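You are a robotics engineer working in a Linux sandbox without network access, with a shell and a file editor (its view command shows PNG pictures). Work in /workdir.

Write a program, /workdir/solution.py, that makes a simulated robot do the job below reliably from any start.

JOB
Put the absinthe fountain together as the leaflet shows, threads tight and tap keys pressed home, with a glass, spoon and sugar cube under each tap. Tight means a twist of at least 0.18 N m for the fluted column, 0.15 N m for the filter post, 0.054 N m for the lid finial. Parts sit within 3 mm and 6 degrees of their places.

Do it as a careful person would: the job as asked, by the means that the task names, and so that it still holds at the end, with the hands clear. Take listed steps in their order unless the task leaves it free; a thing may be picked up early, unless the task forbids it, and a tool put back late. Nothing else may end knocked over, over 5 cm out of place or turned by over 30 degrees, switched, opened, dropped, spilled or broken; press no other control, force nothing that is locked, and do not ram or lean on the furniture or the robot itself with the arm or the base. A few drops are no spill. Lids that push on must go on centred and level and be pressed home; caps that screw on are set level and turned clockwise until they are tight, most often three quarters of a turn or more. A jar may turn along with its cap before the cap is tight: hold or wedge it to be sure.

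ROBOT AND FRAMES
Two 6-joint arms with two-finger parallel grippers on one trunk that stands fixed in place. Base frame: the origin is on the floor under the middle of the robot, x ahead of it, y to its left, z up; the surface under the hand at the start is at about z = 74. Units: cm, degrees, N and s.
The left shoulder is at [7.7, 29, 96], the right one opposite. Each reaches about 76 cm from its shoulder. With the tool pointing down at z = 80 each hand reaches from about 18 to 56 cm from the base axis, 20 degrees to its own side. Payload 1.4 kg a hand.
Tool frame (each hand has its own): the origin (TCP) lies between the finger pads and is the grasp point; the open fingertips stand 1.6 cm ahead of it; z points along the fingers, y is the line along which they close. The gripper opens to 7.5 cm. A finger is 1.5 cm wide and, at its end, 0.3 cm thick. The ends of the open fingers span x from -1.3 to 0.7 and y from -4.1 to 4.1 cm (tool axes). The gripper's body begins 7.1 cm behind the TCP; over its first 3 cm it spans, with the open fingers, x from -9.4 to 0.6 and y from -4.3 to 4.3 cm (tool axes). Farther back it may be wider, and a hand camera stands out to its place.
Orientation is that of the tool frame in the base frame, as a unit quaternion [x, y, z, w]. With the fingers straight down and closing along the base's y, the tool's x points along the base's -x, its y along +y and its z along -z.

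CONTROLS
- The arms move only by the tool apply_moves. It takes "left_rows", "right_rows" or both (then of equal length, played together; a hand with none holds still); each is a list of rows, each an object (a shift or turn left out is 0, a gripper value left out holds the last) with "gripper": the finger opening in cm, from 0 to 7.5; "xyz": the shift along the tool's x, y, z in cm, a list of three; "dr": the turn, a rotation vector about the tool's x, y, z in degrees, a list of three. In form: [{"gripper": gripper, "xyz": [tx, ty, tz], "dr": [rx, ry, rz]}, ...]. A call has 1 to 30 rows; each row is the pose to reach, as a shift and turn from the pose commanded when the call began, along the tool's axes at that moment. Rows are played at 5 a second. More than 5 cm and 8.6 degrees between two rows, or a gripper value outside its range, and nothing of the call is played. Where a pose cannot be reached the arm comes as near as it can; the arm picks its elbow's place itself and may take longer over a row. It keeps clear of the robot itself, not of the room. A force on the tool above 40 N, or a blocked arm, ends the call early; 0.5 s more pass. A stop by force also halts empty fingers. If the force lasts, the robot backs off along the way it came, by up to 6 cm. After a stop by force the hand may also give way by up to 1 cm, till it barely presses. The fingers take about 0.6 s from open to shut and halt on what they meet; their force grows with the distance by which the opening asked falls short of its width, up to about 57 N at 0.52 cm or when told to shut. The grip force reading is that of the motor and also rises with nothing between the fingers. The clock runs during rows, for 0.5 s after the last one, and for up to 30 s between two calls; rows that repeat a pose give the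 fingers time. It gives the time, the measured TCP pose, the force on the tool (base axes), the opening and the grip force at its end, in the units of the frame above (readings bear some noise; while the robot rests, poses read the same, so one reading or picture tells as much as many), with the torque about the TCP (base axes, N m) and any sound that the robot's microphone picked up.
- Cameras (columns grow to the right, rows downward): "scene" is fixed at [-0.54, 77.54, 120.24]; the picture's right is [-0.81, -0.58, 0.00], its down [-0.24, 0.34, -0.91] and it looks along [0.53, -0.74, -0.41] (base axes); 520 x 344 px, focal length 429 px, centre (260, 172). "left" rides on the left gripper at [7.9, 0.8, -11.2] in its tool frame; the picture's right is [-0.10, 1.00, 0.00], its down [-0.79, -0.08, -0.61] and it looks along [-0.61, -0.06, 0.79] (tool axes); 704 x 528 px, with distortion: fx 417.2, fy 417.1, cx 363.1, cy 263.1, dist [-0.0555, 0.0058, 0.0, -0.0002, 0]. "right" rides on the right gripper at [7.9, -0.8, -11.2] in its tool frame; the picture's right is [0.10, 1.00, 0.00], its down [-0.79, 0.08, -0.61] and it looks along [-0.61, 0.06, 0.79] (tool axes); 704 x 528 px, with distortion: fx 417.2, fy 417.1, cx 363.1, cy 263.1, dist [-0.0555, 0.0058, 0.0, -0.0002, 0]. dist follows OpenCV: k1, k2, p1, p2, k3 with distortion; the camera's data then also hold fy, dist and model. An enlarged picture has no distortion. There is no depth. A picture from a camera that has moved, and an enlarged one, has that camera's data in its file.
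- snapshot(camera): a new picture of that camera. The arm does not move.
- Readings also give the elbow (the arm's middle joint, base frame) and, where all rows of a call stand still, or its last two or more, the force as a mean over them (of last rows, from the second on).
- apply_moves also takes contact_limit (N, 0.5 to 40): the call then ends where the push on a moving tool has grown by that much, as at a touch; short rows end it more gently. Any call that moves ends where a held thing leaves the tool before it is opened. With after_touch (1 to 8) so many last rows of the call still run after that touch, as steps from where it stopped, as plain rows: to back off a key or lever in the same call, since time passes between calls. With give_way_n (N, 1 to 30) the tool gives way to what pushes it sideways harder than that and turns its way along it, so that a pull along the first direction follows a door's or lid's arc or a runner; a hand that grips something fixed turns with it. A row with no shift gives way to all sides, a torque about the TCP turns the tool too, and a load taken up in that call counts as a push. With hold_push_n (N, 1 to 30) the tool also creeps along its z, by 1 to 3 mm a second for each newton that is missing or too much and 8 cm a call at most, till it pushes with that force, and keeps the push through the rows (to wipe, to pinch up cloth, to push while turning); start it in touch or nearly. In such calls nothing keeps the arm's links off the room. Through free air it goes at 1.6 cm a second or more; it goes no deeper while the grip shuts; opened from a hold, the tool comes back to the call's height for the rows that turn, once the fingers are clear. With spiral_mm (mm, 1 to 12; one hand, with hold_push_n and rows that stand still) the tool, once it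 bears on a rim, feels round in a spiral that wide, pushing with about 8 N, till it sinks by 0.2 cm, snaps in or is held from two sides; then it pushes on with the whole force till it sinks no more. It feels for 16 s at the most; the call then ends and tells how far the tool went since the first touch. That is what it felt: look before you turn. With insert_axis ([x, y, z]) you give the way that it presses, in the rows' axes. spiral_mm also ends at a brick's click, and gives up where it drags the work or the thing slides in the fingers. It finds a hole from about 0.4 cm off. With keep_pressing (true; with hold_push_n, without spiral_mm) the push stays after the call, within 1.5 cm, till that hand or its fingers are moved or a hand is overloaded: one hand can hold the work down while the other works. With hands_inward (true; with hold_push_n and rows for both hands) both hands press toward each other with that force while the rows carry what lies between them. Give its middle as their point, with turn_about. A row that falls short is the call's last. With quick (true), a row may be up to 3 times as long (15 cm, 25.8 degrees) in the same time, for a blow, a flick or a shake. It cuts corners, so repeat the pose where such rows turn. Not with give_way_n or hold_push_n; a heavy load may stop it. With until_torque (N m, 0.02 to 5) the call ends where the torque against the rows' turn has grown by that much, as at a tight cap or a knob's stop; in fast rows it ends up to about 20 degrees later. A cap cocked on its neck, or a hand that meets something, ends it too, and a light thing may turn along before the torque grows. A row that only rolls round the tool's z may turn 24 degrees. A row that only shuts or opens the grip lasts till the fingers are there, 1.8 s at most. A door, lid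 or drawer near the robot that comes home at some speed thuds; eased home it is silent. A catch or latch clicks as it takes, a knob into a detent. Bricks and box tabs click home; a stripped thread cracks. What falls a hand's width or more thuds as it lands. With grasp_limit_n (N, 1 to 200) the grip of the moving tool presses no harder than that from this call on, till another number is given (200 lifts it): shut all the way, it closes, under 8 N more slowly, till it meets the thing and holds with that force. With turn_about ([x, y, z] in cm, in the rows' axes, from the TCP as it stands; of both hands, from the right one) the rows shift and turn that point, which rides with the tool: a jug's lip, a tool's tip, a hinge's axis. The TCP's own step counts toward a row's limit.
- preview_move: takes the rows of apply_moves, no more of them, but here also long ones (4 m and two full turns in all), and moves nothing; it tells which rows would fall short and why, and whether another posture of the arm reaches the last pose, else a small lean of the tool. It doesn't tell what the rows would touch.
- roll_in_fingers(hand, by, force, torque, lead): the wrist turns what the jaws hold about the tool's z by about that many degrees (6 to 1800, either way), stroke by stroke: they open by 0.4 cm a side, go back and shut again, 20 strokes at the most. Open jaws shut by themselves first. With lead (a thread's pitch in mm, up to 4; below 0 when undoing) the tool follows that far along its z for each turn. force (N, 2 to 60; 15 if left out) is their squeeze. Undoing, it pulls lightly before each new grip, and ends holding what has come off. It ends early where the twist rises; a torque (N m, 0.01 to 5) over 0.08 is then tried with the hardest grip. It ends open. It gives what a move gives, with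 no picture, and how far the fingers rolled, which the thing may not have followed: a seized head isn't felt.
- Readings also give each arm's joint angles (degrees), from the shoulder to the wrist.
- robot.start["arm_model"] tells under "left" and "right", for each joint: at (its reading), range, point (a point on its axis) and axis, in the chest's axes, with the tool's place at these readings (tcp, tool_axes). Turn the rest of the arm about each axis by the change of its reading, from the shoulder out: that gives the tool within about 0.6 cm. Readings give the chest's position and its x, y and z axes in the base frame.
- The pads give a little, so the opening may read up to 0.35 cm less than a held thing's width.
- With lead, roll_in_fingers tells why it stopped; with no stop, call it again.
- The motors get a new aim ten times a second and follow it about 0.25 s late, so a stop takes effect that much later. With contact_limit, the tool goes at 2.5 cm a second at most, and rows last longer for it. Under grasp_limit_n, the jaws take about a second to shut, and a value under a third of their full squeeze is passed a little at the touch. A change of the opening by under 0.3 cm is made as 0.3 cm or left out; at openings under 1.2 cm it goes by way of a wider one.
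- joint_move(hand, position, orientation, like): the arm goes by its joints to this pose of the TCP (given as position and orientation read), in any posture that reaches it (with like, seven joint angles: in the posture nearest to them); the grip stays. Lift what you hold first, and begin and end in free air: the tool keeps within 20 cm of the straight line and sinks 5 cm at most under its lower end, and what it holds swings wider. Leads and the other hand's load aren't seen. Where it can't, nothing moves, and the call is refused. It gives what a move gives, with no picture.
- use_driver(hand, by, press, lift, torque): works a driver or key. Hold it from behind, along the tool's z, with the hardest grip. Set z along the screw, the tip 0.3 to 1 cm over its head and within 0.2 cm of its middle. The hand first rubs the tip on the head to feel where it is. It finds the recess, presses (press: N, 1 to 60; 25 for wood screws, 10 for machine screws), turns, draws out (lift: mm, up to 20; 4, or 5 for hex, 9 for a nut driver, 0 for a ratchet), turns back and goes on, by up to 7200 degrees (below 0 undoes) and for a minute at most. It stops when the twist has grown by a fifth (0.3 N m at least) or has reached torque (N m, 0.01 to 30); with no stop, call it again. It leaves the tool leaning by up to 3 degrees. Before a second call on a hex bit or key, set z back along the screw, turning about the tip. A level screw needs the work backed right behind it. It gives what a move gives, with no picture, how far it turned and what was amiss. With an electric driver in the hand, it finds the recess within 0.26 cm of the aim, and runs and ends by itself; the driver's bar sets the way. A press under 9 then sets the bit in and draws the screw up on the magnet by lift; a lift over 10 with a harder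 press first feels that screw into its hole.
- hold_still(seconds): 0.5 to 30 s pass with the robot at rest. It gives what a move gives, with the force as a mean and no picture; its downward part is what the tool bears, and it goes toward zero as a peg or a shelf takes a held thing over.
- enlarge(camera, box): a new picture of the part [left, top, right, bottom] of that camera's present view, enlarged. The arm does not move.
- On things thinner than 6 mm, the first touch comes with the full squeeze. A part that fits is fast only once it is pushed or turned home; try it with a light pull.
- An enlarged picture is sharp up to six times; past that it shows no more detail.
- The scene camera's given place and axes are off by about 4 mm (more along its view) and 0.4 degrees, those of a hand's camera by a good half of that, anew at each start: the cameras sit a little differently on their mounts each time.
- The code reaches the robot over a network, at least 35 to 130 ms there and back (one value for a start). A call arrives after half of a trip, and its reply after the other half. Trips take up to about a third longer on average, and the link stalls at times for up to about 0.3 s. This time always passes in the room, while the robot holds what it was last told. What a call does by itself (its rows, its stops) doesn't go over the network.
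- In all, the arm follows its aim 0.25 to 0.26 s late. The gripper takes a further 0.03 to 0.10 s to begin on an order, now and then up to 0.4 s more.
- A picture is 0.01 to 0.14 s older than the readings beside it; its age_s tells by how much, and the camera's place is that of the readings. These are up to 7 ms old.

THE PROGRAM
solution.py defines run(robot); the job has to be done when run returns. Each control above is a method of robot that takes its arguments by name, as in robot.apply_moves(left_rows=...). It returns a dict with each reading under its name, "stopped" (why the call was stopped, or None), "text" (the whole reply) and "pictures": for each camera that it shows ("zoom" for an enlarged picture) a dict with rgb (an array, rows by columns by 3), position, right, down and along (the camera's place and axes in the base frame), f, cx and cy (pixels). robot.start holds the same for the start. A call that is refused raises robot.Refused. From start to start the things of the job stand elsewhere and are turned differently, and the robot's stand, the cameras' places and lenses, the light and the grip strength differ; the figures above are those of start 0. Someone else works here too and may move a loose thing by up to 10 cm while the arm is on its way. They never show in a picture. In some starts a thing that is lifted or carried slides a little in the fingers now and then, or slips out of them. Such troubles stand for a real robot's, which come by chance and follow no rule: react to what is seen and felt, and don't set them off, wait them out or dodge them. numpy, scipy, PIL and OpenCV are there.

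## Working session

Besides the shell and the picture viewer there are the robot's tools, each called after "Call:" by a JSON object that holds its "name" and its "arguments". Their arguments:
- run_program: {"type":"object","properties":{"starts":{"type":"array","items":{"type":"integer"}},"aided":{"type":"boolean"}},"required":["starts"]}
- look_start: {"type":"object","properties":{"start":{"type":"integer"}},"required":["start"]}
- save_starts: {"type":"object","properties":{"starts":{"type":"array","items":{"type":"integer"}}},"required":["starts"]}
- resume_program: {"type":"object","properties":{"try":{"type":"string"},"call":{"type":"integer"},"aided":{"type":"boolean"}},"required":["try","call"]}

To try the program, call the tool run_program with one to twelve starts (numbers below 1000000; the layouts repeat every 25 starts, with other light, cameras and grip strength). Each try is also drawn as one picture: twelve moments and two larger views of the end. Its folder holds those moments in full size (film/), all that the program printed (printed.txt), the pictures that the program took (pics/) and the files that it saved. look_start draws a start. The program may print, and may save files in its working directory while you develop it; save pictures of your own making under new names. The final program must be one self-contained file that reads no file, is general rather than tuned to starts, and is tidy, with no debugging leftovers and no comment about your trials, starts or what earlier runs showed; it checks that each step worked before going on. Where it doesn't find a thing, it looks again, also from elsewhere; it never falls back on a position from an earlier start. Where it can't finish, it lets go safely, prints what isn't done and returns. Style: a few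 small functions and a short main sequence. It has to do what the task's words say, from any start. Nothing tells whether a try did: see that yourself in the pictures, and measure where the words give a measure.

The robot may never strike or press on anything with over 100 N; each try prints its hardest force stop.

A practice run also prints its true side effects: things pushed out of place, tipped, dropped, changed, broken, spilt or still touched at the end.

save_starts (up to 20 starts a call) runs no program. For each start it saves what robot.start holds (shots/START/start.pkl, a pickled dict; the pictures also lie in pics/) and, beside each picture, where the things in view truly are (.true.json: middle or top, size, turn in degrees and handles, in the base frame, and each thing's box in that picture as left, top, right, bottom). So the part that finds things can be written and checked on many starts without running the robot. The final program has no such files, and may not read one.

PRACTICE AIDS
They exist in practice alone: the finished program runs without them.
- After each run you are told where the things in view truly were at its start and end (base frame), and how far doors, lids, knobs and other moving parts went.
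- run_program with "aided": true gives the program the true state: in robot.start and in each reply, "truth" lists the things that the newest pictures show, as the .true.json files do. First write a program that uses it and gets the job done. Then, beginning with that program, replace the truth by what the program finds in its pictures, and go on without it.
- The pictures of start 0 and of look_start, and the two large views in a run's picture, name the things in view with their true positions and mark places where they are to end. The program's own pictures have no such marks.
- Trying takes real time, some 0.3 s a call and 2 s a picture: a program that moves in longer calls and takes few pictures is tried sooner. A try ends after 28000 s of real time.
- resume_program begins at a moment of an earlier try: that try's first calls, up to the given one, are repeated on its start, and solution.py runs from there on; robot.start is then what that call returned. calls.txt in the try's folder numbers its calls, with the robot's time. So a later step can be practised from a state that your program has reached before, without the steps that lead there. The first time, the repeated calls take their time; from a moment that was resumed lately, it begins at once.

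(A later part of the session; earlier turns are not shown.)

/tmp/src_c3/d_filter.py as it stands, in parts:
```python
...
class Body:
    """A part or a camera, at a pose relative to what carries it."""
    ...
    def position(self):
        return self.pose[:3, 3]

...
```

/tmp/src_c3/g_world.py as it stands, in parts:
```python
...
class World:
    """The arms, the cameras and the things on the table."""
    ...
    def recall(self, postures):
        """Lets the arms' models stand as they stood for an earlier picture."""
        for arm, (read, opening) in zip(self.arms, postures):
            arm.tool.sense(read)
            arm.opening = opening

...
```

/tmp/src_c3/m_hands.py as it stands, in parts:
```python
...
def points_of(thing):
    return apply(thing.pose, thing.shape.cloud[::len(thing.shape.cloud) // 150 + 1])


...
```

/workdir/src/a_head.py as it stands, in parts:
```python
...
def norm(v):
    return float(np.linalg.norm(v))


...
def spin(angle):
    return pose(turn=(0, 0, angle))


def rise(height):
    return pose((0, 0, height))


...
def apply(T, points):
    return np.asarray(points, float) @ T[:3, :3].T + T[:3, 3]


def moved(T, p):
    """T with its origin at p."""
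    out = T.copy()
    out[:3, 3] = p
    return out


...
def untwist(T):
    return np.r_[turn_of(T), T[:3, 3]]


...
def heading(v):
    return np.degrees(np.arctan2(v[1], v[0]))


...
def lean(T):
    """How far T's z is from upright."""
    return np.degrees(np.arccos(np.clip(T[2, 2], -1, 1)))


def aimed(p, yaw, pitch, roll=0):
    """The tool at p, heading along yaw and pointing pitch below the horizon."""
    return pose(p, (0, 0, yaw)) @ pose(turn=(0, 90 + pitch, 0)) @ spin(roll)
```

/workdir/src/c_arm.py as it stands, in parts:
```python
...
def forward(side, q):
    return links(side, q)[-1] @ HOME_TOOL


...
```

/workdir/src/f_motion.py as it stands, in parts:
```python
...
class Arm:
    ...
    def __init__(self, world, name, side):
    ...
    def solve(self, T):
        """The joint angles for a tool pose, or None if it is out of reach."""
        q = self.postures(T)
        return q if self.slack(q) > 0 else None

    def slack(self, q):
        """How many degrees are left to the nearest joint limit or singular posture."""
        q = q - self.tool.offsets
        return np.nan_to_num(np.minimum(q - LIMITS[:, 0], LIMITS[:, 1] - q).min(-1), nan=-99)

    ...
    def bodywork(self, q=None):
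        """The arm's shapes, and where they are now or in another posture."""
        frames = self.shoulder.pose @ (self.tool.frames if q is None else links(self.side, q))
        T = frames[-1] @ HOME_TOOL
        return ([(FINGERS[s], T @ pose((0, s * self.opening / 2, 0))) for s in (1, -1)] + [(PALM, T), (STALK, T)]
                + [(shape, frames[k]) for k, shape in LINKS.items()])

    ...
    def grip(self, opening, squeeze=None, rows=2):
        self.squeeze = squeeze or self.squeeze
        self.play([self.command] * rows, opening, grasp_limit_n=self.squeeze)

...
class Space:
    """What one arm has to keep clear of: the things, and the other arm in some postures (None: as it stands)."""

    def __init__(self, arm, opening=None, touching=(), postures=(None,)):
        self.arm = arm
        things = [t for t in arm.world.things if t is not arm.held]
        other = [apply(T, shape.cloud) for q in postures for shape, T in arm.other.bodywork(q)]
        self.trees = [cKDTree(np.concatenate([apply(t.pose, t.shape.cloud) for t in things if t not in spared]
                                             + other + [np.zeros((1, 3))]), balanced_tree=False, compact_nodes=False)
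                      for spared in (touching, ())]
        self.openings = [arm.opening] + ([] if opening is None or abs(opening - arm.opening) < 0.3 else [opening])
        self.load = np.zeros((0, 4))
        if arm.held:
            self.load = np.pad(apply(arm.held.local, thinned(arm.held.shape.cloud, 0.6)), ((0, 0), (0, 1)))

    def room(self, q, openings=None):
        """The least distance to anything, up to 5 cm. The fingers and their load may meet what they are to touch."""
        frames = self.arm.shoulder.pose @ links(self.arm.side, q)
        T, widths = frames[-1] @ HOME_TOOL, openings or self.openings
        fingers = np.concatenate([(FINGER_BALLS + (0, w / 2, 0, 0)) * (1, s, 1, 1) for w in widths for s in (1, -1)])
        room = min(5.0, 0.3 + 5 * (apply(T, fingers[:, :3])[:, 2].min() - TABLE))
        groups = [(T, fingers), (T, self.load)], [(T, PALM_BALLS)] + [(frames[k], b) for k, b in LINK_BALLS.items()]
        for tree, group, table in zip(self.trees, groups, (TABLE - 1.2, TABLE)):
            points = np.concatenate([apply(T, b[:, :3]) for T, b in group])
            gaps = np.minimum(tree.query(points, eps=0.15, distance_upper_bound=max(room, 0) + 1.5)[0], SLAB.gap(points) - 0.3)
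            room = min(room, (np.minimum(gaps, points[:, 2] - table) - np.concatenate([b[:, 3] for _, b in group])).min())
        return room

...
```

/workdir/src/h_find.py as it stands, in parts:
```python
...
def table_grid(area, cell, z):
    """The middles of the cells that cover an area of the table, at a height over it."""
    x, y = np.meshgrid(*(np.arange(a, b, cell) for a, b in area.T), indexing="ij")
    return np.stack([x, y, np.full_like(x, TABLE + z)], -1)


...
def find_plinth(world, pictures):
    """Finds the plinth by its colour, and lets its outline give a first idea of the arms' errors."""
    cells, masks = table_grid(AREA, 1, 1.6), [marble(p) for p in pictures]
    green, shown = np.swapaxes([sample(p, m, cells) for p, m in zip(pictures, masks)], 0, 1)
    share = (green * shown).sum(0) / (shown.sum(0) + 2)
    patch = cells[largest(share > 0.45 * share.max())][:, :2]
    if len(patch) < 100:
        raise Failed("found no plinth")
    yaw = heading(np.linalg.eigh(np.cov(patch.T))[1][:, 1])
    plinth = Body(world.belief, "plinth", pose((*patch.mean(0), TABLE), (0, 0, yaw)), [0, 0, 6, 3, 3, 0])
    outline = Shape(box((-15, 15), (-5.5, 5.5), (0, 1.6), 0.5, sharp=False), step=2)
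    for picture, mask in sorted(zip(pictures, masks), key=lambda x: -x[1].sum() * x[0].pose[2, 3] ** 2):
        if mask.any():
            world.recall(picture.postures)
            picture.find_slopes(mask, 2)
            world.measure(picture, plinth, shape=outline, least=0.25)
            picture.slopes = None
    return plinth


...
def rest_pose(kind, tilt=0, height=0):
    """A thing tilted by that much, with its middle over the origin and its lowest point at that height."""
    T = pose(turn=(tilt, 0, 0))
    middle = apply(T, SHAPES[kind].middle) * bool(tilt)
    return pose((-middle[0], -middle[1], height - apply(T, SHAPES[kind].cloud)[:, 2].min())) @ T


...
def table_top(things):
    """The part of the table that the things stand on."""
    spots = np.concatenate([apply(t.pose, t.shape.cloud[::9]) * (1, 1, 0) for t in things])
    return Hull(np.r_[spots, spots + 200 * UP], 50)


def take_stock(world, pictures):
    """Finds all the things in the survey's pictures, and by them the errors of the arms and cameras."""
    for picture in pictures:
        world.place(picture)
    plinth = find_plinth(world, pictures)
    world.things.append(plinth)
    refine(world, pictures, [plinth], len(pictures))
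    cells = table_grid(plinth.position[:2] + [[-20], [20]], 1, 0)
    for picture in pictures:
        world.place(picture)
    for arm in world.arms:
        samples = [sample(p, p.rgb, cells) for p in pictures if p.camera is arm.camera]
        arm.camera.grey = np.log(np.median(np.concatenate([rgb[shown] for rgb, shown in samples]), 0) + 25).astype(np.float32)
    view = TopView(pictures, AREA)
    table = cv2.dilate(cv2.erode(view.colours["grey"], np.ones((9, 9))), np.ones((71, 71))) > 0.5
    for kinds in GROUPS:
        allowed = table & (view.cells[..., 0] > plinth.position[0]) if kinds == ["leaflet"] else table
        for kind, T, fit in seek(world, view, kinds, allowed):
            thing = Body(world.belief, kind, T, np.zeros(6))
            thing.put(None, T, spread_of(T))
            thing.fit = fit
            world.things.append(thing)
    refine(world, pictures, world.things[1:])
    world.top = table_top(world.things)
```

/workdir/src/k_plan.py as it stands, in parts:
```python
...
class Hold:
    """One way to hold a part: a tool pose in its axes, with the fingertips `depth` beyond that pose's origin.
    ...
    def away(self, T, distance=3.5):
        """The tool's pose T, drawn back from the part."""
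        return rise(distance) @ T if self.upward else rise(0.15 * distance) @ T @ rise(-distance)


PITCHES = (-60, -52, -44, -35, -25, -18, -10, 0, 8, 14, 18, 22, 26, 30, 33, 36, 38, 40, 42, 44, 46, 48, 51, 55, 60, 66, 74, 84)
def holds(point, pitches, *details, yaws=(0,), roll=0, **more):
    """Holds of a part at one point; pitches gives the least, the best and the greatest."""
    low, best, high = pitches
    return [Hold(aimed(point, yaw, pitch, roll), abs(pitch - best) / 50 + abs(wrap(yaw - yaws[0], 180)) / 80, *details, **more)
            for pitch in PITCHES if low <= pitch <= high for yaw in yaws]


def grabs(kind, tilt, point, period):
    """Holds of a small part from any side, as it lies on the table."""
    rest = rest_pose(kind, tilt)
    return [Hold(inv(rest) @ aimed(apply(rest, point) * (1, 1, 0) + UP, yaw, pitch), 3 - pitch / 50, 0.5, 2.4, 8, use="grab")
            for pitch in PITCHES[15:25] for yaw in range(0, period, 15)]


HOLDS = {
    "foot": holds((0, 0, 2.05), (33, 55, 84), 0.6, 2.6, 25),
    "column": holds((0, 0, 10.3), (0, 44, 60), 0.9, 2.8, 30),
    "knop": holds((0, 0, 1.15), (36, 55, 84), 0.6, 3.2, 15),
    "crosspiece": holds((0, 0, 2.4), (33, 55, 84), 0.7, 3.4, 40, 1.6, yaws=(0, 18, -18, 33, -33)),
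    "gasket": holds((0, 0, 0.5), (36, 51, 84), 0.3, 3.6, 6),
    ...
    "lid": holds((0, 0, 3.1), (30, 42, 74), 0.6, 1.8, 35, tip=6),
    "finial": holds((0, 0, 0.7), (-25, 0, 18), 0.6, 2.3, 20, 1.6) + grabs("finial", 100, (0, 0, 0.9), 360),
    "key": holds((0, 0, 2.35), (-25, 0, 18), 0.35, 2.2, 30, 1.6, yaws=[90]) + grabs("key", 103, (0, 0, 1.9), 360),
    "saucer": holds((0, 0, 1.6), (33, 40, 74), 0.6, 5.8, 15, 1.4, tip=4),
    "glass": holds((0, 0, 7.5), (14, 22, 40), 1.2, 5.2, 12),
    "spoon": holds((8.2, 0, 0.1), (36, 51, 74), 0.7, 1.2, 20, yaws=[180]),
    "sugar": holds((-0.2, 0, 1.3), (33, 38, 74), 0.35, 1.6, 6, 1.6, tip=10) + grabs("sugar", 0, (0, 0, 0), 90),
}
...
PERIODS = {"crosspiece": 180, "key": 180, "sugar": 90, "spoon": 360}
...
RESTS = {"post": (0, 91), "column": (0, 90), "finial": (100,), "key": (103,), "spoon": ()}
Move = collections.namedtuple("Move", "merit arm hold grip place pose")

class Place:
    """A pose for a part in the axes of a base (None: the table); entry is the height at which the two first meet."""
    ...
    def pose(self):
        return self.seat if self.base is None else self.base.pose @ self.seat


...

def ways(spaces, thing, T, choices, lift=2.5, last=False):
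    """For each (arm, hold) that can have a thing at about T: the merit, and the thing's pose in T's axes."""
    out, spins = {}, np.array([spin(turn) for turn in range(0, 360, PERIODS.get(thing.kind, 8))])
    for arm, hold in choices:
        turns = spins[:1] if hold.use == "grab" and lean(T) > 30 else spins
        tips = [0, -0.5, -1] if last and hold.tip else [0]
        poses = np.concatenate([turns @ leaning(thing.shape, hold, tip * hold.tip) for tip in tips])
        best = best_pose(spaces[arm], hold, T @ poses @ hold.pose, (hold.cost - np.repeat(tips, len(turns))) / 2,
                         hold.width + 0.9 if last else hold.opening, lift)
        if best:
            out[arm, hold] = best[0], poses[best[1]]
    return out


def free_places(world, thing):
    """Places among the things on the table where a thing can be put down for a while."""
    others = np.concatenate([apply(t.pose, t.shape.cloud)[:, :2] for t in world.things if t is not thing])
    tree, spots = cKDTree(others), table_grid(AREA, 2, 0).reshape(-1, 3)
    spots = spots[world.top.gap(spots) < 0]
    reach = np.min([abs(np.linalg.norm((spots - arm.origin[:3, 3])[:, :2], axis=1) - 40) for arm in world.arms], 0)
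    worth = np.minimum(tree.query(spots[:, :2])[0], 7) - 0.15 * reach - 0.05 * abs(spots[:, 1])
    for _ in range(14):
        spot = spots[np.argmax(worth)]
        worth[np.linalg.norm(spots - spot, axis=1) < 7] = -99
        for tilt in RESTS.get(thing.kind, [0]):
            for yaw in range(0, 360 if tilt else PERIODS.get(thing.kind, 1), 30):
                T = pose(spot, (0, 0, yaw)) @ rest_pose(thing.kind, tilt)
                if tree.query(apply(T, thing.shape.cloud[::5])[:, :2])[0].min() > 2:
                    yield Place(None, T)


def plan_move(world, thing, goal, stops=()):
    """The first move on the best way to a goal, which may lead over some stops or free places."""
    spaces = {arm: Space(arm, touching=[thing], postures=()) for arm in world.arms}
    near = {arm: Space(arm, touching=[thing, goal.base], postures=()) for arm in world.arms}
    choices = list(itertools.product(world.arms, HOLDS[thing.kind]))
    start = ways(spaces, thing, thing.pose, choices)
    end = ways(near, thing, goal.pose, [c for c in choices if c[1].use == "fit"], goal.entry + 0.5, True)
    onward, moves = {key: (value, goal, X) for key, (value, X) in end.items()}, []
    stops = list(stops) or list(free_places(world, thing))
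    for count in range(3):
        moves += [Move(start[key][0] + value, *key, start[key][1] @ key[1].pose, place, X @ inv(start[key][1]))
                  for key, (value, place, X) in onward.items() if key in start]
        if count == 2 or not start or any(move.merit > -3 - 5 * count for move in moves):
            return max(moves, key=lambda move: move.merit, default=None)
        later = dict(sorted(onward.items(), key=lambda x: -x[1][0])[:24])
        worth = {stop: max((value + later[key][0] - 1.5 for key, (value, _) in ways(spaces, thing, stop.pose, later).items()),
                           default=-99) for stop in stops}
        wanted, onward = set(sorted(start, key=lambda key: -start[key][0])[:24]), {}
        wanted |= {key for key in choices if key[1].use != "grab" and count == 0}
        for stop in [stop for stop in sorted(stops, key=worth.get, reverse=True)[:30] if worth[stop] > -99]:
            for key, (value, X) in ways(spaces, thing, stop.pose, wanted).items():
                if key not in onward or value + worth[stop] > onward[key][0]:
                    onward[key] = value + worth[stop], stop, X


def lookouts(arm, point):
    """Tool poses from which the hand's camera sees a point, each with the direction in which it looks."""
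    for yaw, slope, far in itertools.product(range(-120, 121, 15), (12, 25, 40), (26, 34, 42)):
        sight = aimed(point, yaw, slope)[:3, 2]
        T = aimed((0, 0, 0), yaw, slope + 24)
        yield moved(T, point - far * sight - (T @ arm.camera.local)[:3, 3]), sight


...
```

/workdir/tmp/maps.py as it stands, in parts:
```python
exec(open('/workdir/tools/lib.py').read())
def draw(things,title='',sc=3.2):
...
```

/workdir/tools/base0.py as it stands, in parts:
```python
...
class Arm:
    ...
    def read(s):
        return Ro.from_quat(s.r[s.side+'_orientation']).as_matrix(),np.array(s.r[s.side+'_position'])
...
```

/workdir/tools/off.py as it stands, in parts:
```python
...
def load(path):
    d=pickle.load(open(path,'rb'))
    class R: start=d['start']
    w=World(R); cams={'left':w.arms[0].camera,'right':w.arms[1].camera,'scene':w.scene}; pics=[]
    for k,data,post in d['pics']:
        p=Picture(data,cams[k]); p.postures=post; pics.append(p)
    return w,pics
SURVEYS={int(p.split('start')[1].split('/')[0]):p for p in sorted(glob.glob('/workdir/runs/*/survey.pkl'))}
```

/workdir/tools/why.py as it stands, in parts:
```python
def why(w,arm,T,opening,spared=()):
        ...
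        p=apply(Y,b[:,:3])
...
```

```bash
cd /workdir; export OMP_NUM_THREADS=1 OPENBLAS_NUM_THREADS=1; python3 - <<'E'
s=open('src/f_motion.py').read()
s=s.replace('''def __init__(self, arm, opening=None, touching=(), postures=(None,)):
        self.arm = arm
        things = [t for t in arm.world.things if t is not arm.held]''','''def __init__(self, arm, opening=None, touching=(), postures=(None,), ignoring=()):
        self.arm = arm
        things = [t for t in arm.world.things if t is not arm.held and t not in ignoring]''')
open('src/f_motion.py','w').write(s)
s=open('src/k_plan.py').read()
a=s.index('def grabs'); b=s.index('HOLDS = {')
s=s[:a]+'''def grabs(height):
    """Holds of any small part from any side, in the axes of the table under it."""
    return [Hold(aimed(height * UP, yaw, pitch), 3 - pitch / 50, 0.5, 2.4, 8, use="grab")
            for pitch in PITCHES[15:25] for yaw in range(0, 360, 15)]


'''+s[b:]
s=s.replace('grabs("finial", 100, (0, 0, 0.9), 360)','grabs(1.2)').replace('grabs("key", 103, (0, 0, 1.9), 360)','grabs(1.05)').replace('grabs("sugar", 0, (0, 0, 0), 90)','grabs(1.2)')
s=s.replace('''    "spoon": holds((8.2, 0, 0.1), (36, 51, 74), 0.7, 1.2, 20, yaws=[180]),''','''    "spoon": holds((8.2, 0, 0.1), (36, 51, 66), 0.7, 1.2, 20, yaws=[180])
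    + holds((9, 0, 0.1), (60, 40, 84), 0.7, 1.3, 20, upward=True, yaws=[180]),''')
s=s.replace('"merit arm hold grip place pose"','"merit thing arm hold grip place pose"')
s=s.replace('''        turns = spins[:1] if hold.use == "grab" and lean(T) > 30 else spins
''','''        turns = (inv(T) @ ground(thing.shape, T))[None] if hold.use == "grab" else spins
''')
s=s.replace('''def ways(''','''def ground(shape, T):
    """The table under the middle of a thing at T, turned as the thing is."""
    return pose((*apply(T, shape.middle)[:2], TABLE), (0, 0, heading(T[:3, 2 if lean(T) > 30 else 0])))


def ways(''')
a=s.index('def free_places'); b=s.index('def lookouts')
s=s[:a]+'''def free_places(world, thing):
    """Places where a thing can be put down for a while: on the table, not behind the plinth; a spoon on a glass."""
    if thing.kind == "spoon":
        taken = [t.parent for t in world.things if t is not thing]
        return [Place(t, thing.place.seat @ spin(turn)) for t in world.things for turn in range(-90, 91, 30)
                if t.kind == "glass" and t not in taken]
    others = np.concatenate([apply(t.pose, t.shape.cloud)[:, :2] for t in world.things if t is not thing])
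    tree, spots, places = cKDTree(others), table_grid(AREA, 2, 0).reshape(-1, 3), []
    beside, before, _ = apply(inv(world.plinth.pose), spots).T
    spots = spots[(world.top.gap(spots) < 0) & (before > 14 - abs(beside)) & (np.linalg.norm(spots - thing.position, axis=1) > 5)]
    reach = np.min([abs(np.linalg.norm((spots - arm.origin[:3, 3])[:, :2], axis=1) - 38) for arm in world.arms], 0)
    worth = np.minimum(tree.query(spots[:, :2])[0], 7) - 0.2 * reach - 0.05 * abs(spots[:, 1])
    for _ in range(12):
        spot = spots[np.argmax(worth)]
        worth[np.linalg.norm(spots - spot, axis=1) < 7] = -99
        places += [Place(None, pose(spot, (0, 0, yaw)) @ rest_pose(thing.kind, tilt)) for tilt in RESTS.get(thing.kind, [0])
                   for yaw in range(0, 360 if tilt else PERIODS.get(thing.kind, 1), 30)]
    return [p for p in places if tree.query(apply(p.seat, thing.shape.cloud[::5])[:, :2])[0].min() > 2]


def spaces_for(world, touching, ignoring=()):
    return {arm: Space(arm, touching=touching, postures=(), ignoring=ignoring) for arm in world.arms}


def plan_move(world, thing, direct=True, ignoring=()):
    """The first move on a thing's best way to its place, with up to two stops (or at least one) for a new grip."""
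    goal, spaces = thing.place, spaces_for(world, [thing], ignoring)
    choices = list(itertools.product(world.arms, HOLDS[thing.kind]))
    start = ways(spaces, thing, thing.pose, choices)
    end = ways(spaces_for(world, [thing, goal.base], ignoring), thing, goal.pose,
               [key for key in choices if key[1].use == "fit"], goal.entry + 0.5, True)
    onward, moves = {key: (value, goal, X) for key, (value, X) in end.items()}, []
    for count in range(3):
        moves += [Move(start[key][0] + value, thing, *key, start[key][1] @ key[1].pose, place, X @ inv(start[key][1]))
                  for key, (value, place, X) in onward.items() if key in start and (direct or count)]
        if count == 2 or not start or any(move.merit > (-3, -8)[count] for move in moves):
            return max(moves, key=lambda move: move.merit, default=None)
        later = dict(sorted(onward.items(), key=lambda x: -x[1][0])[:24])
        worth = {stop: max((value + later[key][0] - 1.5 for key, (value, _) in ways(spaces, thing, stop.pose, later).items()),
                           default=-99) for stop in free_places(world, thing)}
        wanted, onward = sorted(start, key=lambda key: -start[key][0])[:24], {}
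        wanted += [key for key in choices if key[1].use != "grab" and key not in wanted and count == 0]
        for stop in [stop for stop in sorted(worth, key=worth.get, reverse=True)[:24] if worth[stop] > -99]:
            for key, (value, X) in ways(spaces, thing, stop.pose, wanted).items():
                if key not in onward or value + worth[stop] > onward[key][0]:
                    onward[key] = value + worth[stop], stop, X


def next_move(world, thing, direct=True):
    """The next move of a thing toward its place or, if another part is in the way, of that part."""
    move, others = plan_move(world, thing, direct), [t for t in world.loose if t is not thing]
    if move is None or move.merit < -7:
        free = plan_move(world, thing, direct, others)
        if free and others and (move is None or free.merit > move.merit + 2):
            tools = [thing.pose @ free.grip, free.place.pose @ free.pose @ free.grip]
            postures = [free.arm.solve(X) for T in tools for X in (T, free.hold.away(T))]

            def room(part):
                space = Space(free.arm, postures=(), ignoring=[t for t in world.things if t is not part])
                return min(space.room(q, [free.hold.opening], False) for q in postures)

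            return plan_move(world, min(others, key=room), False) or move
    return move


def shut_off(world, thing):
    """Whether the parts that come before a thing will make it hard to reach."""
    earlier = world.loose[:world.loose.index(thing)]
    was = [(t.parent, t.local) for t in earlier]
    for t in earlier:
        t.parent, t.local = t.place.base, t.place.seat
    spaces = spaces_for(world, [thing], [t for t in world.loose if t not in earlier + [thing]])
    found = ways(spaces, thing, thing.pose, itertools.product(world.arms, HOLDS[thing.kind]))
    for t, (parent, local) in zip(earlier, was):
        t.parent, t.local = parent, local
    return bool(earlier) and all(value + hold.cost / 2 < -1.2 for (_, hold), (value, _) in found.items())


'''+s[b:]
open('src/k_plan.py','w').write(s)
s=open('src/f_motion.py').read()
s=s.replace('''    def room(self, q, openings=None):''','''    def room(self, q, openings=None, table=True):''')
open('src/f_motion.py','w').write(s)
E
sed -n '/def room/,/return room/p' src/f_motion.py
```

```text
    def room(self, q, openings=None, table=True):
        """The least distance to anything, up to 5 cm. The fingers and their load may meet what they are to touch."""
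        frames = self.arm.shoulder.pose @ links(self.arm.side, q)
        T, widths = frames[-1] @ HOME_TOOL, openings or self.openings
        fingers = np.concatenate([(FINGER_BALLS + (0, w / 2, 0, 0)) * (1, s, 1, 1) for w in widths for s in (1, -1)])
        room = min(5.0, 0.3 + 5 * (apply(T, fingers[:, :3])[:, 2].min() - TABLE))
        groups = [(T, fingers), (T, self.load)], [(T, PALM_BALLS)] + [(frames[k], b) for k, b in LINK_BALLS.items()]
        for tree, group, table in zip(self.trees, groups, (TABLE - 1.2, TABLE)):
            points = np.concatenate([apply(T, b[:, :3]) for T, b in group])
            gaps = np.minimum(tree.query(points, eps=0.15, distance_upper_bound=max(room, 0) + 1.5)[0], SLAB.gap(points) - 0.3)
            room = min(room, (np.minimum(gaps, points[:, 2] - table) - np.concatenate([b[:, 3] for _, b in group])).min())
        return room
```

```bash
cd /workdir; export OMP_NUM_THREADS=1 OPENBLAS_NUM_THREADS=1; python3 - <<'E'
s=open('src/f_motion.py').read()
s=s.replace('''def room(self, q, openings=None, table=True):''','''def room(self, q, openings=None):''')
open('src/f_motion.py','w').write(s)
s=open('src/k_plan.py').read()
a=s.index('            postures = [free.arm.solve(X)'); b=s.index('    return move\n\n\ndef shut_off')
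s=s[:a]+'''            tree = cKDTree(np.concatenate([apply(X, shape.cloud) for T in tools for near in (T, free.hold.away(T))
                                           for shape, X in free.arm.bodywork(free.arm.solve(near))]))
            return plan_move(world, min(others, key=lambda t: tree.query(points_of(t))[0].min()), False) or move
'''+s[b:]
open('src/k_plan.py','w').write(s)
s=open('src/h_find.py').read()
s=s.replace('''    plinth = Body(world.belief, "plinth", pose((*patch.mean(0), TABLE), (0, 0, yaw)), [0, 0, 6, 3, 3, 0])''','''    plinth = Body(world.belief, "plinth", pose((*patch.mean(0), TABLE), (0, 0, yaw % 180)), [0, 0, 6, 3, 3, 0])''')
s=s.replace('''    plinth = find_plinth(world, pictures)''','''    plinth = world.plinth = find_plinth(world, pictures)''')
open('src/h_find.py','w').write(s)
open('src/r_job.py','w').write('''

# ---------------------------------------------------------------- the job

# The leaflet's steps: the part, what it goes on, its height on that, and how far above that the two first meet.
LEAFLET = [("foot", "plinth", 1.6, 3.4), ("column", "plinth", 3.8, 1.2), ("knop", "column", 10.6, 7.0),
           ("crosspiece", "column", 12.2, 5.4), ("gasket", "column", 15.2, 2.4), ("bowl", "column", 15.7, 1.9),
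           ("post", "column", 16.1, 1.5), ("lid", "bowl", 8.4, 0.6), ("finial", "lid", 3.4, 1.0),
           ("key", "crosspiece", 1.7, 1.3), ("saucer", "plinth", 1.3, 0.3), ("glass", "saucer", 0.3, 1.1),
           ("spoon", "glass", 10.5, 0.0), ("sugar", "spoon", 0.2, 0.0)]


def assign_places(world):
    """Gives each part its place, and lists the parts in the leaflet's order; of a pair, the left one comes first."""
    def all_of(kind):
        return sorted((t for t in world.things if t.kind == kind), key=lambda t: -t.position[1])

    world.loose = []
    for kind, base, height, entry in LEAFLET:
        parts, bases = all_of(kind), all_of(base)
        offsets = (10, -10) if len(parts) > len(bases) else (0, 0)
        for part, base, offset in zip(parts, bases * 2, offsets):
            part.place = Place(base, pose((offset, 0, height), (0, 0, 90 * (kind == "spoon"))), entry)
            world.loose.append(part)
''')
E
cat > tmp/plan.py <<'E'
exec(open('/workdir/tools/off.py').read())
import sys
def stock(s):
    w,pics=load(SURVEYS[s]); w.recall(pics[0].postures)
    for k,T in pickle.load(open(f'tmp/det{s}.pkl','rb')): w.things.append(Body(w.belief,k,T,np.zeros(6)))
    pl=w.plinth=w.things[0]
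    if pl.pose[1,0]<0: pl.local=pl.local@spin(180)
    w.top=table_top(w.things); assign_places(w)
    return w
def show(p,th): return ('' if p.thing is th else '[%s]'%p.thing.kind)+'%s%s'%(p.arm.name[0],'G' if p.hold.use=='grab' else '%.0f'%np.degrees(np.arcsin(-p.hold.pose[2,2])))+('/%.0f'%p.merit if p.merit<(-2 if p.place is th.place else -6) else '')+('' if p.place is th.place else '>')
def go(s,upto=None):
    w=stock(s); t=time.time(); out='EARLY'
    for th in w.loose:
        if shut_off(w,th):
            out+=' '+th.kind+':'
            for n in range(3):
                p=next_move(w,th,False)
                if p is None: out+='NONE'; break
                out+=show(p,th); p.thing.parent,p.thing.local=p.place.base,p.place.seat
                if p.thing is th: break
    out+=' | %.0fs'%(time.time()-t)
    for i,th in enumerate(list(w.loose)):
        o=''
        if i==upto: return w,th,th.place
        for n in range(5):
            p=next_move(w,th)
            if p is None: o+='NONE'; break
            o+=show(p,th)
            if p.place is th.place: break
            p.thing.parent,p.thing.local=p.place.base,p.place.seat
        if len(o)>3: out+=' %d%s:'%(i,th.kind[:4])+o
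        th.parent,th.local=th.place.base,th.place.seat; w.loose.remove(th)
    print(s,'%.0fs'%(time.time()-t),out,flush=True)
if __name__=='__main__':
  for s in map(int,sys.argv[1:]): go(s)
E
(timeout 570 python3 tmp/plan.py 0 1 2 3 4 6 7 8 34 10 > tmp/p1.txt 2>&1 & timeout 570 python3 tmp/plan.py 5 11 12 13 14 16 42 18 19 > tmp/p2.txt 2>&1; wait); cat tmp/p1.txt tmp/p2.txt
```

```text
0 43s EARLY sugar:l46> | 5s 2knop:[glass]r26>r46 6post:l-0>l22>l51 8fini:[glass]r22>rG>r-0 9key:l-10>l14 10key:lG>r-0 15spoo:r60>l51 17suga:rG/-7>l40
1 26s EARLY spoon:NONE spoon:NONE | 3s 6post:l-0>r22>r48 9key:rG>r-0 10key:lG>r14 15spoo:NONE 16spoo:NONE 18suga:r42/-3
2 19s EARLY | 3s 6post:l22/-7>l55 9key:lG>l8 10key:r-10>r-0 11sauc:r40/-2 17suga:l38/-3
3 34s EARLY | 3s 6post:l-0>r22>r55 9key:lG>r-0 10key:lG>r8 15spoo:NONE 16spoo:r74/-3 17suga:r40/-2 18suga:r40/-2
4 29s EARLY column:NONE crosspiece:NONE post:l22> spoon:NONE | 11s 1colu:NONE 3cros:NONE 8fini:lG>l-0 9key:rG>l-0 10key:rG>r8 15spoo:NONE 16spoo:r74>r55 17suga:l40/-2
6 49s EARLY crosspiece:NONE spoon:NONE spoon:r84> | 4s 3cros:NONE 6post:r-0>r22>r60 8fini:lG>l-0 9key:lG>l-0 10key:lG>l18/-3 12sauc:NONE 14glas:NONE 15spoo:NONE 17suga:r66>r40 18suga:r40/-2
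7 25s EARLY | 3s 6post:l33>l60 8fini:rG>l-0 9key:l-0/-2 10key:rG>r-0 15spoo:r66>r48 17suga:r40/-2 18suga:r40/-2
8 14s EARLY key:NONE | 3s 2knop:NONE 3cros:NONE 6post:NONE 7lid:l33/-2 9key:NONE 10key:lG>r-0 18suga:r60>r40
34 31s EARLY sugar:r42> | 6s 6post:r-10>l22>l48 9key:lG>l-0 10key:lG>l-0 11sauc:[glass]r26>r40 18suga:r40/-2
10 25s EARLY | 3s 6post:l22>r55 8fini:rG>l-0 9key:rG>r-0 10key:rG>r8 16spoo:r74/-3 18suga:r42/-2
5 25s EARLY | 3s 6post:l22>l60 8fini:r-10 9key:lG>l8 10key:l-0/-3 15spoo:r74/-2 16spoo:r74>r51 17suga:rG>l40 18suga:r74>r40
11 21s EARLY post:l33> sugar:r40> | 10s 6post:NONE 8fini:r-10 9key:lG>l-0 10key:r-10>l-10 15spoo:r74>r48 16spoo:r74>r51
12 23s EARLY | 2s 6post:l22>l51 8fini:rG>l-0 9key:l-18>l8 10key:r-0/-2 15spoo:r66>r46 18suga:rG>r40
13 25s EARLY | 3s 6post:r22>r51 8fini:rG>r-0 9key:rG>l-0 10key:lG>r8 15spoo:NONE 16spoo:r74/-3 18suga:l40>r40
14 24s EARLY spoon:NONE | 3s 6post:l22>l60 8fini:r-10 9key:lG>l14 10key:lG>l-0 15spoo:NONE 17suga:rG>l40 18suga:r42/-3
16 28s EARLY knop:r42> crosspiece:NONE | 6s 3cros:NONE 6post:l33>l60 8fini:r-10 9key:lG>l8 10key:rG>r-0 11sauc:r40/-3 15spoo:r74>r51 16spoo:r74>r51 17suga:r38/-3 18suga:r44/-3
42 25s EARLY | 3s 6post:r22>r55 8fini:rG>l-0 9key:lG>l8 10key:rG>l-0 18suga:r40/-2
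18 22s EARLY | 2s 6post:l30>l55 8fini:lG>r-0 9key:lG>l8 10key:lG>r-0 15spoo:r74>r51 18suga:r44/-3
19 35s EARLY post:r-0> spoon:r84> | 10s 6post:r22>r60 8fini:lG>l-0 9key:lG>l-0 10key:rG>r8 13glas:NONE 15spoo:NONE 16spoo:NONE
```

```bash
cd /workdir; export OMP_NUM_THREADS=1 OPENBLAS_NUM_THREADS=1; cat > tmp/why1.py <<'E'
exec(open('/workdir/tmp/plan.py').read().split("if __name__")[0]); exec(open('/workdir/tools/why.py').read())
def explain(w,th,T,base=None,last=False):
    res=[]
    for arm in w.arms:
        sp=Space(arm,touching=[th,base],postures=())
        for hold in HOLDS[th.kind]:
            if last and hold.use!='fit': continue
            for turn in range(0,360,PERIODS.get(th.kind,8)):
                X=(ground(th.shape,T) if hold.use=='grab' else T@spin(turn))@hold.pose; op=hold.width+.9 if last else hold.opening
                Xs=[X,hold.away(X),rise(th.place.entry+.5 if last else 2.5)@X]; q=arm.postures(np.array(Xs)); sl=arm.slack(q)
                if sl.min()>1: r=[sp.room(a,[op]) for a in q]; res.append((min(r),sl.min(),arm,Xs[np.argmin(r)],hold,np.argmin(r)))
                elif sl.min()>-30: res.append((-2+sl.min()/10,sl.min(),arm,Xs[sl.argmin()],hold,sl.argmin()))
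                if hold.use=='grab': break
    for r,sl,arm,X,hold,k in sorted(res,key=lambda x:-x[0])[:2]:
        print('   ',arm.name,hold.use,'k%d pitch %.0f head %.0f slack %.0f room %.2f'%(k,np.degrees(np.arcsin(-X[2,2])),heading(X[:,2]),sl,r),why(w,arm,X,hold.width+.9 if last else hold.opening,[th,base]))
for a in sys.argv[1:]:
    s,i=map(int,a[:-1].split(':')); next_move=lambda *a:None; shut_off=lambda *a:False; w,th,place=go(s,i)
    print(a,th.kind,th.position,'%.0f'%heading(th.pose[:3,0]))
    explain(w,th,th.pose) if a[-1]=='s' else explain(w,th,place.pose,place.base,True)
E
python3 tmp/why1.py 1:15s 3:15s 4:15s 4:1s 4:3s 6:3s 16:3s 6:12e 6:14e 6:15s 13:15s 14:15s 19:15s 19:13s 19:13e 11:6e
```

```text
1:15s spoon [ 36.81 -39.2   75.5 ] -90
    right fit k0 pitch 84 head 84 slack -2 room -2.17 limit [ -27.   33.  114.   35.   84. -118.]
    right fit k0 pitch 74 head 88 slack -7 room -2.71 limit [ -32.   37.  107.   44.   76. -123.]
3:15s spoon [ 28.65 -33.05  75.57] -91
    right fit k0 pitch 84 head 90 slack 4 room 2.07 2.77 finger-spoon [ 0.1 -2.   0.6]; 3.74 finger-rest [-1.6  1.7  0.1]
    right fit k0 pitch 74 head 90 slack -4 room -2.37 limit [ -29.   20.  135.   33.   76. -120.]
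4:15s spoon [ 19.71 -28.23  75.54] -91
    right fit k0 pitch 84 head 89 slack 7 room -1.07 -1.07 palm-slab [  1.    4.3 -10.5]; -0.65 finger-slab [ 0.8  4.  -7. ]
    right fit k0 pitch 74 head 89 slack -4 room -2.45 limit [ -30.    3.  159.   26.   76. -120.]
4:1s column [17.98 32.32 75.94] -84
    left fit k0 pitch 60 head -4 slack 11 room 0.06 0.06 finger-slab [ 0.8 -3.2 -1.8]; 0.10 palm-column [-3.9 -0.3 -6.2]
    left fit k0 pitch 60 head 4 slack 10 room 0.04 0.04 finger-slab [ 0.8  3.2 -1.8]; 0.09 palm-column [-3.9 -0.3 -6.2]
4:3s crosspiece [19.75 -3.13 74.04] 95
    right fit k0 pitch 33 head 128 slack 15 room -0.36 -0.36 palm-stand [  8.7  -2.  -10.2]; -0.27 palm-gasket [  8.4  -2.  -10.5]
    right fit k0 pitch 36 head 128 slack 18 room -0.37 -0.37 finger-slab [-9.3  4.8 -5.6]; -0.34 palm-gasket [  8.7  -2.  -10.2]
6:3s crosspiece [17.74 -4.91 74.  ] 88
    left fit k0 pitch 33 head -125 slack 17 room -1.76 -1.76 finger-slab [-7.8 -4.5 -4.9]; -0.52 palm-slab [-7.3 -4.3 -7.1]
    right fit k1 pitch 44 head 55 slack 0 room -1.95 -6.36 palm-slab [  8.1   0.7 -10.8]; -5.59 finger-slab [ 0.8  4.1 -4.7]
16:3s crosspiece [19.33  3.72 74.01] 88
    right fit k0 pitch 33 head 121 slack 18 room -0.52 -0.52 finger-slab [-9.3  4.8 -5.6]; -0.21 palm-slab [-9.4  4.3 -6.2]
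    left fit k0 pitch 36 head -125 slack 18 room -0.53 -0.53 finger-slab [-9.3 -4.8 -5.6]; -0.19 palm-slab [-9.4 -4.3 -6.2]
6:12e saucer [ 45.52 -42.7   73.96] 0
    left fit k0 pitch 33 head -5 slack 23 room 0.66 0.66 palm-table [ 10.4  -2.  -11.9]; 0.99 palm-stand [  8.7  -2.  -10.2]
    right fit k0 pitch 33 head 19 slack 7 room 0.66 0.66 palm-table [ 10.4  -2.  -11.9]; 0.67 palm-stand [  8.7   2.  -10.2]
6:14e glass [ 41.45 -28.68  73.91] 0
    right fit k2 pitch 22 head 19 slack 1 room 1.79 1.79 palm-key [-8.8 -1.3 -6.2]; 1.86 finger-bowl [-9.3  5.4 -5.6]
    right fit k2 pitch 22 head 27 slack 1 room 1.69 1.69 palm-key [-8.8 -1.3 -6.2]; 2.25 finger-key [-7.8 -3.2 -4.8]
6:15s spoon [ 21.44 -33.53  75.5 ] -92
    right fit k0 pitch 84 head 88 slack -5 room -2.52 limit [ -33.    7.  155.   22.   85. -121.]
    right fit k0 pitch 74 head 88 slack -14 room -3.39 limit [ -41.   11.  148.   30.   78. -130.]
13:15s spoon [ 31.83 -36.87  75.55] -96
    right fit k0 pitch 84 head 83 slack 4 room 2.06 2.81 finger-spoon [ 0.1 -2.   0.6]; 3.71 finger-rest [-1.6  1.7  0.1]
    right fit k0 pitch 74 head 84 slack -3 room -2.27 limit [ -34.   26.  125.   36.   76. -119.]
14:15s spoon [ 19.58 -19.94  75.51] -96
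    right fit k0 pitch 84 head 84 slack 6 room -2.07 -2.07 palm-slab [ 1.   4.3 -8.8]; -1.63 finger-slab [ 0.8  4.  -7. ]
    right fit k1 pitch 55 head 84 slack -2 room -2.16 limit [ -29.   -6.  159.   42.   58. -118.]
19:15s spoon [ 23.2  -33.26  75.55] -97
    right fit k0 pitch 84 head 81 slack 2 room 1.22 1.22 palm-slab [  1.    4.3 -10.5]; 1.70 finger-slab [ 0.8  4.  -7. ]
    right fit k0 pitch 74 head 82 slack -7 room -2.70 limit [ -39.   12.  148.   29.   76. -123.]
19:13s glass [ 44.77 -33.89  73.87] -0
    right fit k0 pitch 30 head 32 slack 25 room 2.31 2.24 palm-glass [-2.1  0.8 -6.2]; 2.65 palm-spoon [ 10.4   2.  -11.9]
    right fit k0 pitch 26 head 48 slack 10 room 2.29 2.29 palm-glass [-2.1  0.8 -6.2]; 2.65 palm-table [ 10.4  -2.  -11.9]
19:13e glass [ 44.77 -33.89  73.87] -0
    left fit k0 pitch 18 head -70 slack 24 room 2.21 2.11 palm-key [-8.8  0.8 -6.2]; 2.21 palm-table [ 10.4  -2.  -11.9]
    left fit k2 pitch 18 head -78 slack 15 room 2.17 2.14 palm-key [-8.8  0.8 -6.2]; 2.66 finger-key [-7.8  3.2 -4.8]
11:6e post [39.5  37.13 75.14] 23
    right fit k0 pitch 42 head 21 slack 11 room 0.15 0.15 finger-bowl [ 0.8  2.9 -2.5]; 2.62 palm-bowl [ 1.  -0.3 -6.2]
    right fit k0 pitch 40 head 5 slack 9 room 0.11 0.11 finger-bowl [ 0.8  2.8 -2.3]; 2.51 palm-bowl [ 1.  -0.3 -6.2]
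```

```bash
cd /workdir; cat > solution.py <<'E'
exec(open('/workdir/tools/lib.py').read())
def run(robot):
    w=World(robot); a=w.arms[1]; T0=a.origin@forward(-1,a.command); f=open('prev.txt','w')
    def probe(T):
        rows=[untwist(inv(T0)@X) for X in (moved(T,(30,T[1,3],100)),moved(T,(30,T[1,3],T[2,3])),T)]
        r=robot.preview_move(right_rows=[{'xyz':list(s[3:]),'dr':list(s[:3]),'gripper':3} for s in rows])
        return r
    for yaw,pitch,z in((90,90,76),(90,90,82),(90,90,86),(0,90,76),(0,90,80),(90,45,78)):
        for x in(12,16,18,20,22):
            r=probe(aimed((x,-4,z),yaw,pitch)); print(yaw,pitch,z,x,r['text'][:330].replace('\n',' '),file=f)
    print(list(r.keys()))
    r=robot.enlarge(camera='scene',box=[270,170,520,344])
E
```

```text
(no output)
```

Call:
{"name": "run_program", "arguments": {"starts": [4]}}

```text
start 4: the program ran to its end; ended at 1 s after 31 calls; force stops 0; side effects: none; picture: runs/017_start4/film.png
truly, at the start (base frame, cm): marble plinth middle [39.0, -3.0, 76.5], turned -90.0 degrees; bell foot middle [30.8, 21.7, 75.1], turned 19.0 degrees; green knop middle [27.0, -0.8, 74.8], turned -75.0 degrees; tap crosspiece middle [19.9, -2.9, 75.5], turned 94.0 degrees; rubber gasket middle [29.4, -12.3, 75.6], turned -101.0 degrees; fountain bowl middle [60.4, 12.8, 78.5], turned -166.0 degrees; domed lid middle [56.9, 26.9, 76.2], turned 38.0 degrees; pewter saucer middle [34.5, -30.8, 74.7], turned -4.0 degrees; absinthe glass middle [45.7, -31.5, 79.2], turned 155.0 degrees; slotted spoon middle [19.8, -30.8, 75.6], turned -91.0 degrees; sugar cube middle [40.0, -24.7, 74.7], turned 147.0 degrees; pewter saucer middle [34.1, -39.7, 74.7], turned -55.0 degrees; absinthe glass middle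 [45.5, -41.7, 79.2], turned 143.0 degrees; slotted spoon middle [25.2, -30.9, 75.6], turned -91.0 degrees; sugar cube middle [27.5, 13.5, 74.7], turned 78.0 degrees; fluted column middle [18.2, 32.4, 84.6], turned -84.0 degrees
truly, at the end (base frame, cm): marble plinth middle [39.0, -3.0, 76.5], turned -90.0 degrees; bell foot middle [30.8, 21.7, 75.1], turned 19.0 degrees; green knop middle [27.0, -0.8, 74.8], turned -75.0 degrees; tap crosspiece middle [19.9, -2.9, 75.5], turned 94.0 degrees; rubber gasket middle [29.4, -12.3, 75.6], turned -101.0 degrees; fountain bowl middle [60.4, 12.8, 78.5], turned -166.0 degrees; domed lid middle [56.9, 26.9, 76.2], turned 38.0 degrees; pewter saucer middle [34.5, -30.8, 74.7], turned -4.0 degrees; absinthe glass middle [45.7, -31.5, 79.2], turned 155.0 degrees; slotted spoon middle [19.8, -30.8, 75.6], turned -91.0 degrees; sugar cube middle [40.0, -24.7, 74.7], turned 147.0 degrees; pewter saucer middle [34.1, -39.7, 74.7], turned -55.0 degrees; absinthe glass middle [45.5, -41.7, 79.2], turned 143.0 degrees; slotted spoon middle [25.2, -30.9, 75.6], turned -91.0 degrees; sugar cube middle [27.5, 13.5, 74.7], turned 78.0 degrees; fluted column middle [18.2, 32.4, 84.6], turned -84.0 degrees
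['stopped', 'text', 'right hand would fall short', 'pictures']
```

```bash
cd /workdir; cut -c1-260 runs/017_start4/prev.txt; ls runs/017_start4/pics
```

```text
90 90 76 12 right hand would fall short: row 3 (row 3: the arm would meet the robot's body; short by 10.9 cm and 0.0 degrees; no clear posture reaches the last pose from here)
90 90 76 16 right hand would fall short: row 3 (row 3: the arm would meet the robot's body; short by 7.0 cm and 0.0 degrees; no clear posture reaches the last pose from here)
90 90 76 18 right hand would fall short: row 3 (row 3: the arm would meet the robot's body; short by 4.9 cm and 0.0 degrees; no clear posture reaches the last pose from here)
90 90 76 20 right hand would fall short: row 3 (row 3: the arm would meet the robot's body; short by 2.9 cm and 0.0 degrees; no clear posture reaches the last pose from here; it does with the tool turned by [0.0, 30.0, 0.0] degrees about the base axes)
90 90 76 22 right hand would fall short: row 3 (row 3: the arm would meet the robot's body; short by 0.9 cm and 0.0 degrees; no clear posture reaches the last pose from here; it does with the tool turned by [-11.0, 11.0, 0.0] degrees about the base axes)
90 90 82 12 right hand would fall short: row 3 (row 3: the arm would meet the robot's body; short by 10.2 cm and 0.0 degrees; no clear posture reaches the last pose from here)
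90 90 82 16 right hand would fall short: row 3 (row 3: the arm would meet the robot's body; short by 6.2 cm and 0.0 degrees; no clear posture reaches the last pose from here)
90 90 82 18 right hand would fall short: row 3 (row 3: the arm would meet the robot's body; short by 4.1 cm and 0.0 degrees; no clear posture reaches the last pose from here)
90 90 82 20 right hand would fall short: row 3 (row 3: the arm would meet the robot's body; short by 2.1 cm and 0.0 degrees; no clear posture reaches the last pose from here)
90 90 82 22 every row is in reach
90 90 86 12 right hand would fall short: row 3 (row 3: the arm would meet the robot's body; short by 8.8 cm and 0.0 degrees; no clear posture reaches the last pose from here)
90 90 86 16 right hand would fall short: row 3 (row 3: the arm would meet the robot's body; short by 4.9 cm and 0.0 degrees; no clear posture reaches the last pose from here; it does with the tool turned by [0.0, 30.0, 0.0] degrees about the base axes)
90 90 86 18 right hand would fall short: row 3 (row 3: the arm would meet the robot's body; short by 2.8 cm and 0.0 degrees; no clear posture reaches the last pose from here; it does with the tool turned by [0.0, 30.0, 0.0] degrees about the base axes)
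90 90 86 20 right hand would fall short: row 3 (row 3: the arm would meet the robot's body; short by 0.9 cm and 0.0 degrees; no clear posture reaches the last pose from here; it does with the tool turned by [0.0, 30.0, 0.0] degrees about the base axes)
90 90 86 22 every row is in reach
0 90 76 12 right hand would fall short: row 3 (row 3: the arm would meet the robot's body; short by 5.1 cm and 0.0 degrees; no clear posture reaches the last pose from here)
0 90 76 16 right hand would fall short: row 3 (row 3: the arm would meet the robot's body; short by 1.0 cm and 0.0 degrees; no clear posture reaches the last pose from here; it does with the tool turned by [0.0, 30.0, 0.0] degrees about the base axes)
0 90 76 18 every row is in reach
0 90 76 20 every row is in reach
0 90 76 22 every row is in reach
0 90 80 12 right hand would fall short: row 3 (row 3: the arm would meet the robot's body; short by 5.1 cm and 0.0 degrees; no clear posture reaches the last pose from here)
0 90 80 16 right hand would fall short: row 3 (row 3: the arm would meet the robot's body; short by 1.0 cm and 0.0 degrees; no clear posture reaches the last pose from here)
0 90 80 18 every row is in reach
0 90 80 20 every row is in reach
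0 90 80 22 every row is in reach
90 45 78 12 right hand would fall short: row 3 (row 3: the arm would meet the robot's body; short by 10.8 cm and 0.0 degrees; no clear posture reaches the last pose from here)
90 45 78 16 right hand would fall short: row 3 (row 3: the arm would meet the robot's body; short by 6.9 cm and 0.0 degrees; no clear posture reaches the last pose from here)
90 45 78 18 right hand would fall short: row 3 (row 3: the arm would meet the robot's body; short by 4.9 cm and 0.0 degrees; no clear posture reaches the last pose from here)
90 45 78 20 right hand would fall short: row 3 (row 3: the arm would meet the robot's body; short by 2.8 cm and 0.0 degrees; no clear posture reaches the last pose from here)
90 45 78 22 right hand would fall short: row 3 (row 3: the arm would meet the robot's body; short by 0.9 cm and 0.0 degrees; no clear posture reaches the last pose from here; it does with the tool turned by [-11.0, 8.0, 7.0] degrees about the base axes)
000_left.json
000_left.png
000_right.json
000_right.png
000_scene.json
000_scene.png
031_zoom.json
031_zoom.png
```

```bash
cd /workdir; cat > solution.py <<'E'
exec(open('/workdir/tools/lib.py').read())
import re
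def run(robot):
    w=World(robot); a=w.arms[1]; f=open('prev.txt','w')
    def probe(T,d,far=12):
        T0=a.origin@forward(-1,a.command); S=pose(np.array(d)*far)@T
        rows=[untwist(inv(T0)@X) for X in (moved(S,(max(30,S[0,3]),S[1,3],100)),moved(S,(S[0,3],S[1,3],max(S[2,3],95))),S,T)]
        t=robot.preview_move(right_rows=[{'xyz':list(s[3:]),'dr':list(s[:3])} for s in rows])['text']
        m=re.search(r'row 4 \(row 4: (.*?); short by ([\d.]+)',t)
        return '%s %s'%((T[:3,3]+np.array(d)*float(m[2])).round(1),m[1][-12:]) if m else t[:150]
    for op in(7.5,3,0):
        a.grip(op,rows=5)
        for yaw,pitch,p,d in((90,90,(14,-4,76),(1,0,0)),(0,90,(14,-4,76),(1,0,0)),(0,90,(10,-4,84),(0,0,1)),(0,80,(14,-4,76),(1,0,0)),(0,60,(18,-4,76),(1,0,0)),(0,45,(22,-4,76),(1,0,0))):
            print(op,yaw,pitch,p,probe(aimed(p,yaw,pitch),d),file=f)
    for y in(-14,-24,-34,-40,-44,-48,-52): print('y',y,probe(aimed((12,y,78),-20 if y<-35 else 0,90),(1,0,0)),file=f)
    for z in(70,72,74,78,82,85,87,88,89,90,92,96,100): print('z',z,probe(aimed((8,-4,z),0,90),(1,0,0),18),file=f)
E
```

```text
(no output)
```

Call:
{"name": "run_program", "arguments": {"starts": [4]}}

```text
start 4: the program ran to its end; ended at 7 s after 41 calls; force stops 0; side effects: none; picture: runs/018_start4/film.png
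truly, at the start (base frame, cm): marble plinth middle [39.0, -3.0, 76.5], turned -90.0 degrees; bell foot middle [30.8, 21.7, 75.1], turned 19.0 degrees; green knop middle [27.0, -0.8, 74.8], turned -75.0 degrees; tap crosspiece middle [19.9, -2.9, 75.5], turned 94.0 degrees; rubber gasket middle [29.4, -12.3, 75.6], turned -101.0 degrees; fountain bowl middle [60.4, 12.8, 78.5], turned -166.0 degrees; domed lid middle [56.9, 26.9, 76.2], turned 38.0 degrees; pewter saucer middle [34.5, -30.8, 74.7], turned -4.0 degrees; absinthe glass middle [45.7, -31.5, 79.2], turned 155.0 degrees; slotted spoon middle [19.8, -30.8, 75.6], turned -91.0 degrees; sugar cube middle [40.0, -24.7, 74.7], turned 147.0 degrees; pewter saucer middle [34.1, -39.7, 74.7], turned -55.0 degrees; absinthe glass middle [45.5, -41.7, 79.2], turned 143.0 degrees; slotted spoon middle [25.2, -30.9, 75.6], turned -91.0 degrees; sugar cube middle [27.5, 13.5, 74.7], turned 78.0 degrees; fluted column middle [18.2, 32.4, 84.6], turned -84.0 degrees
truly, at the end (base frame, cm): marble plinth middle [39.0, -3.0, 76.5], turned -90.0 degrees; bell foot middle [30.8, 21.7, 75.1], turned 19.0 degrees; green knop middle [27.0, -0.8, 74.8], turned -75.0 degrees; tap crosspiece middle [19.9, -2.9, 75.5], turned 94.0 degrees; rubber gasket middle [29.4, -12.3, 75.6], turned -101.0 degrees; fountain bowl middle [60.4, 12.8, 78.5], turned -166.0 degrees; domed lid middle [56.9, 26.9, 76.2], turned 38.0 degrees; pewter saucer middle [34.5, -30.8, 74.7], turned -4.0 degrees; absinthe glass middle [45.7, -31.5, 79.2], turned 155.0 degrees; slotted spoon middle [19.8, -30.8, 75.6], turned -91.0 degrees; sugar cube middle [40.0, -24.7, 74.7], turned 147.0 degrees; pewter saucer middle [34.1, -39.7, 74.7], turned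 -55.0 degrees; absinthe glass middle [45.5, -41.7, 79.2], turned 143.0 degrees; slotted spoon middle [25.2, -30.9, 75.6], turned -91.0 degrees; sugar cube middle [27.5, 13.5, 74.7], turned 78.0 degrees; fluted column middle [18.2, 32.4, 84.6], turned -84.0 degrees
```

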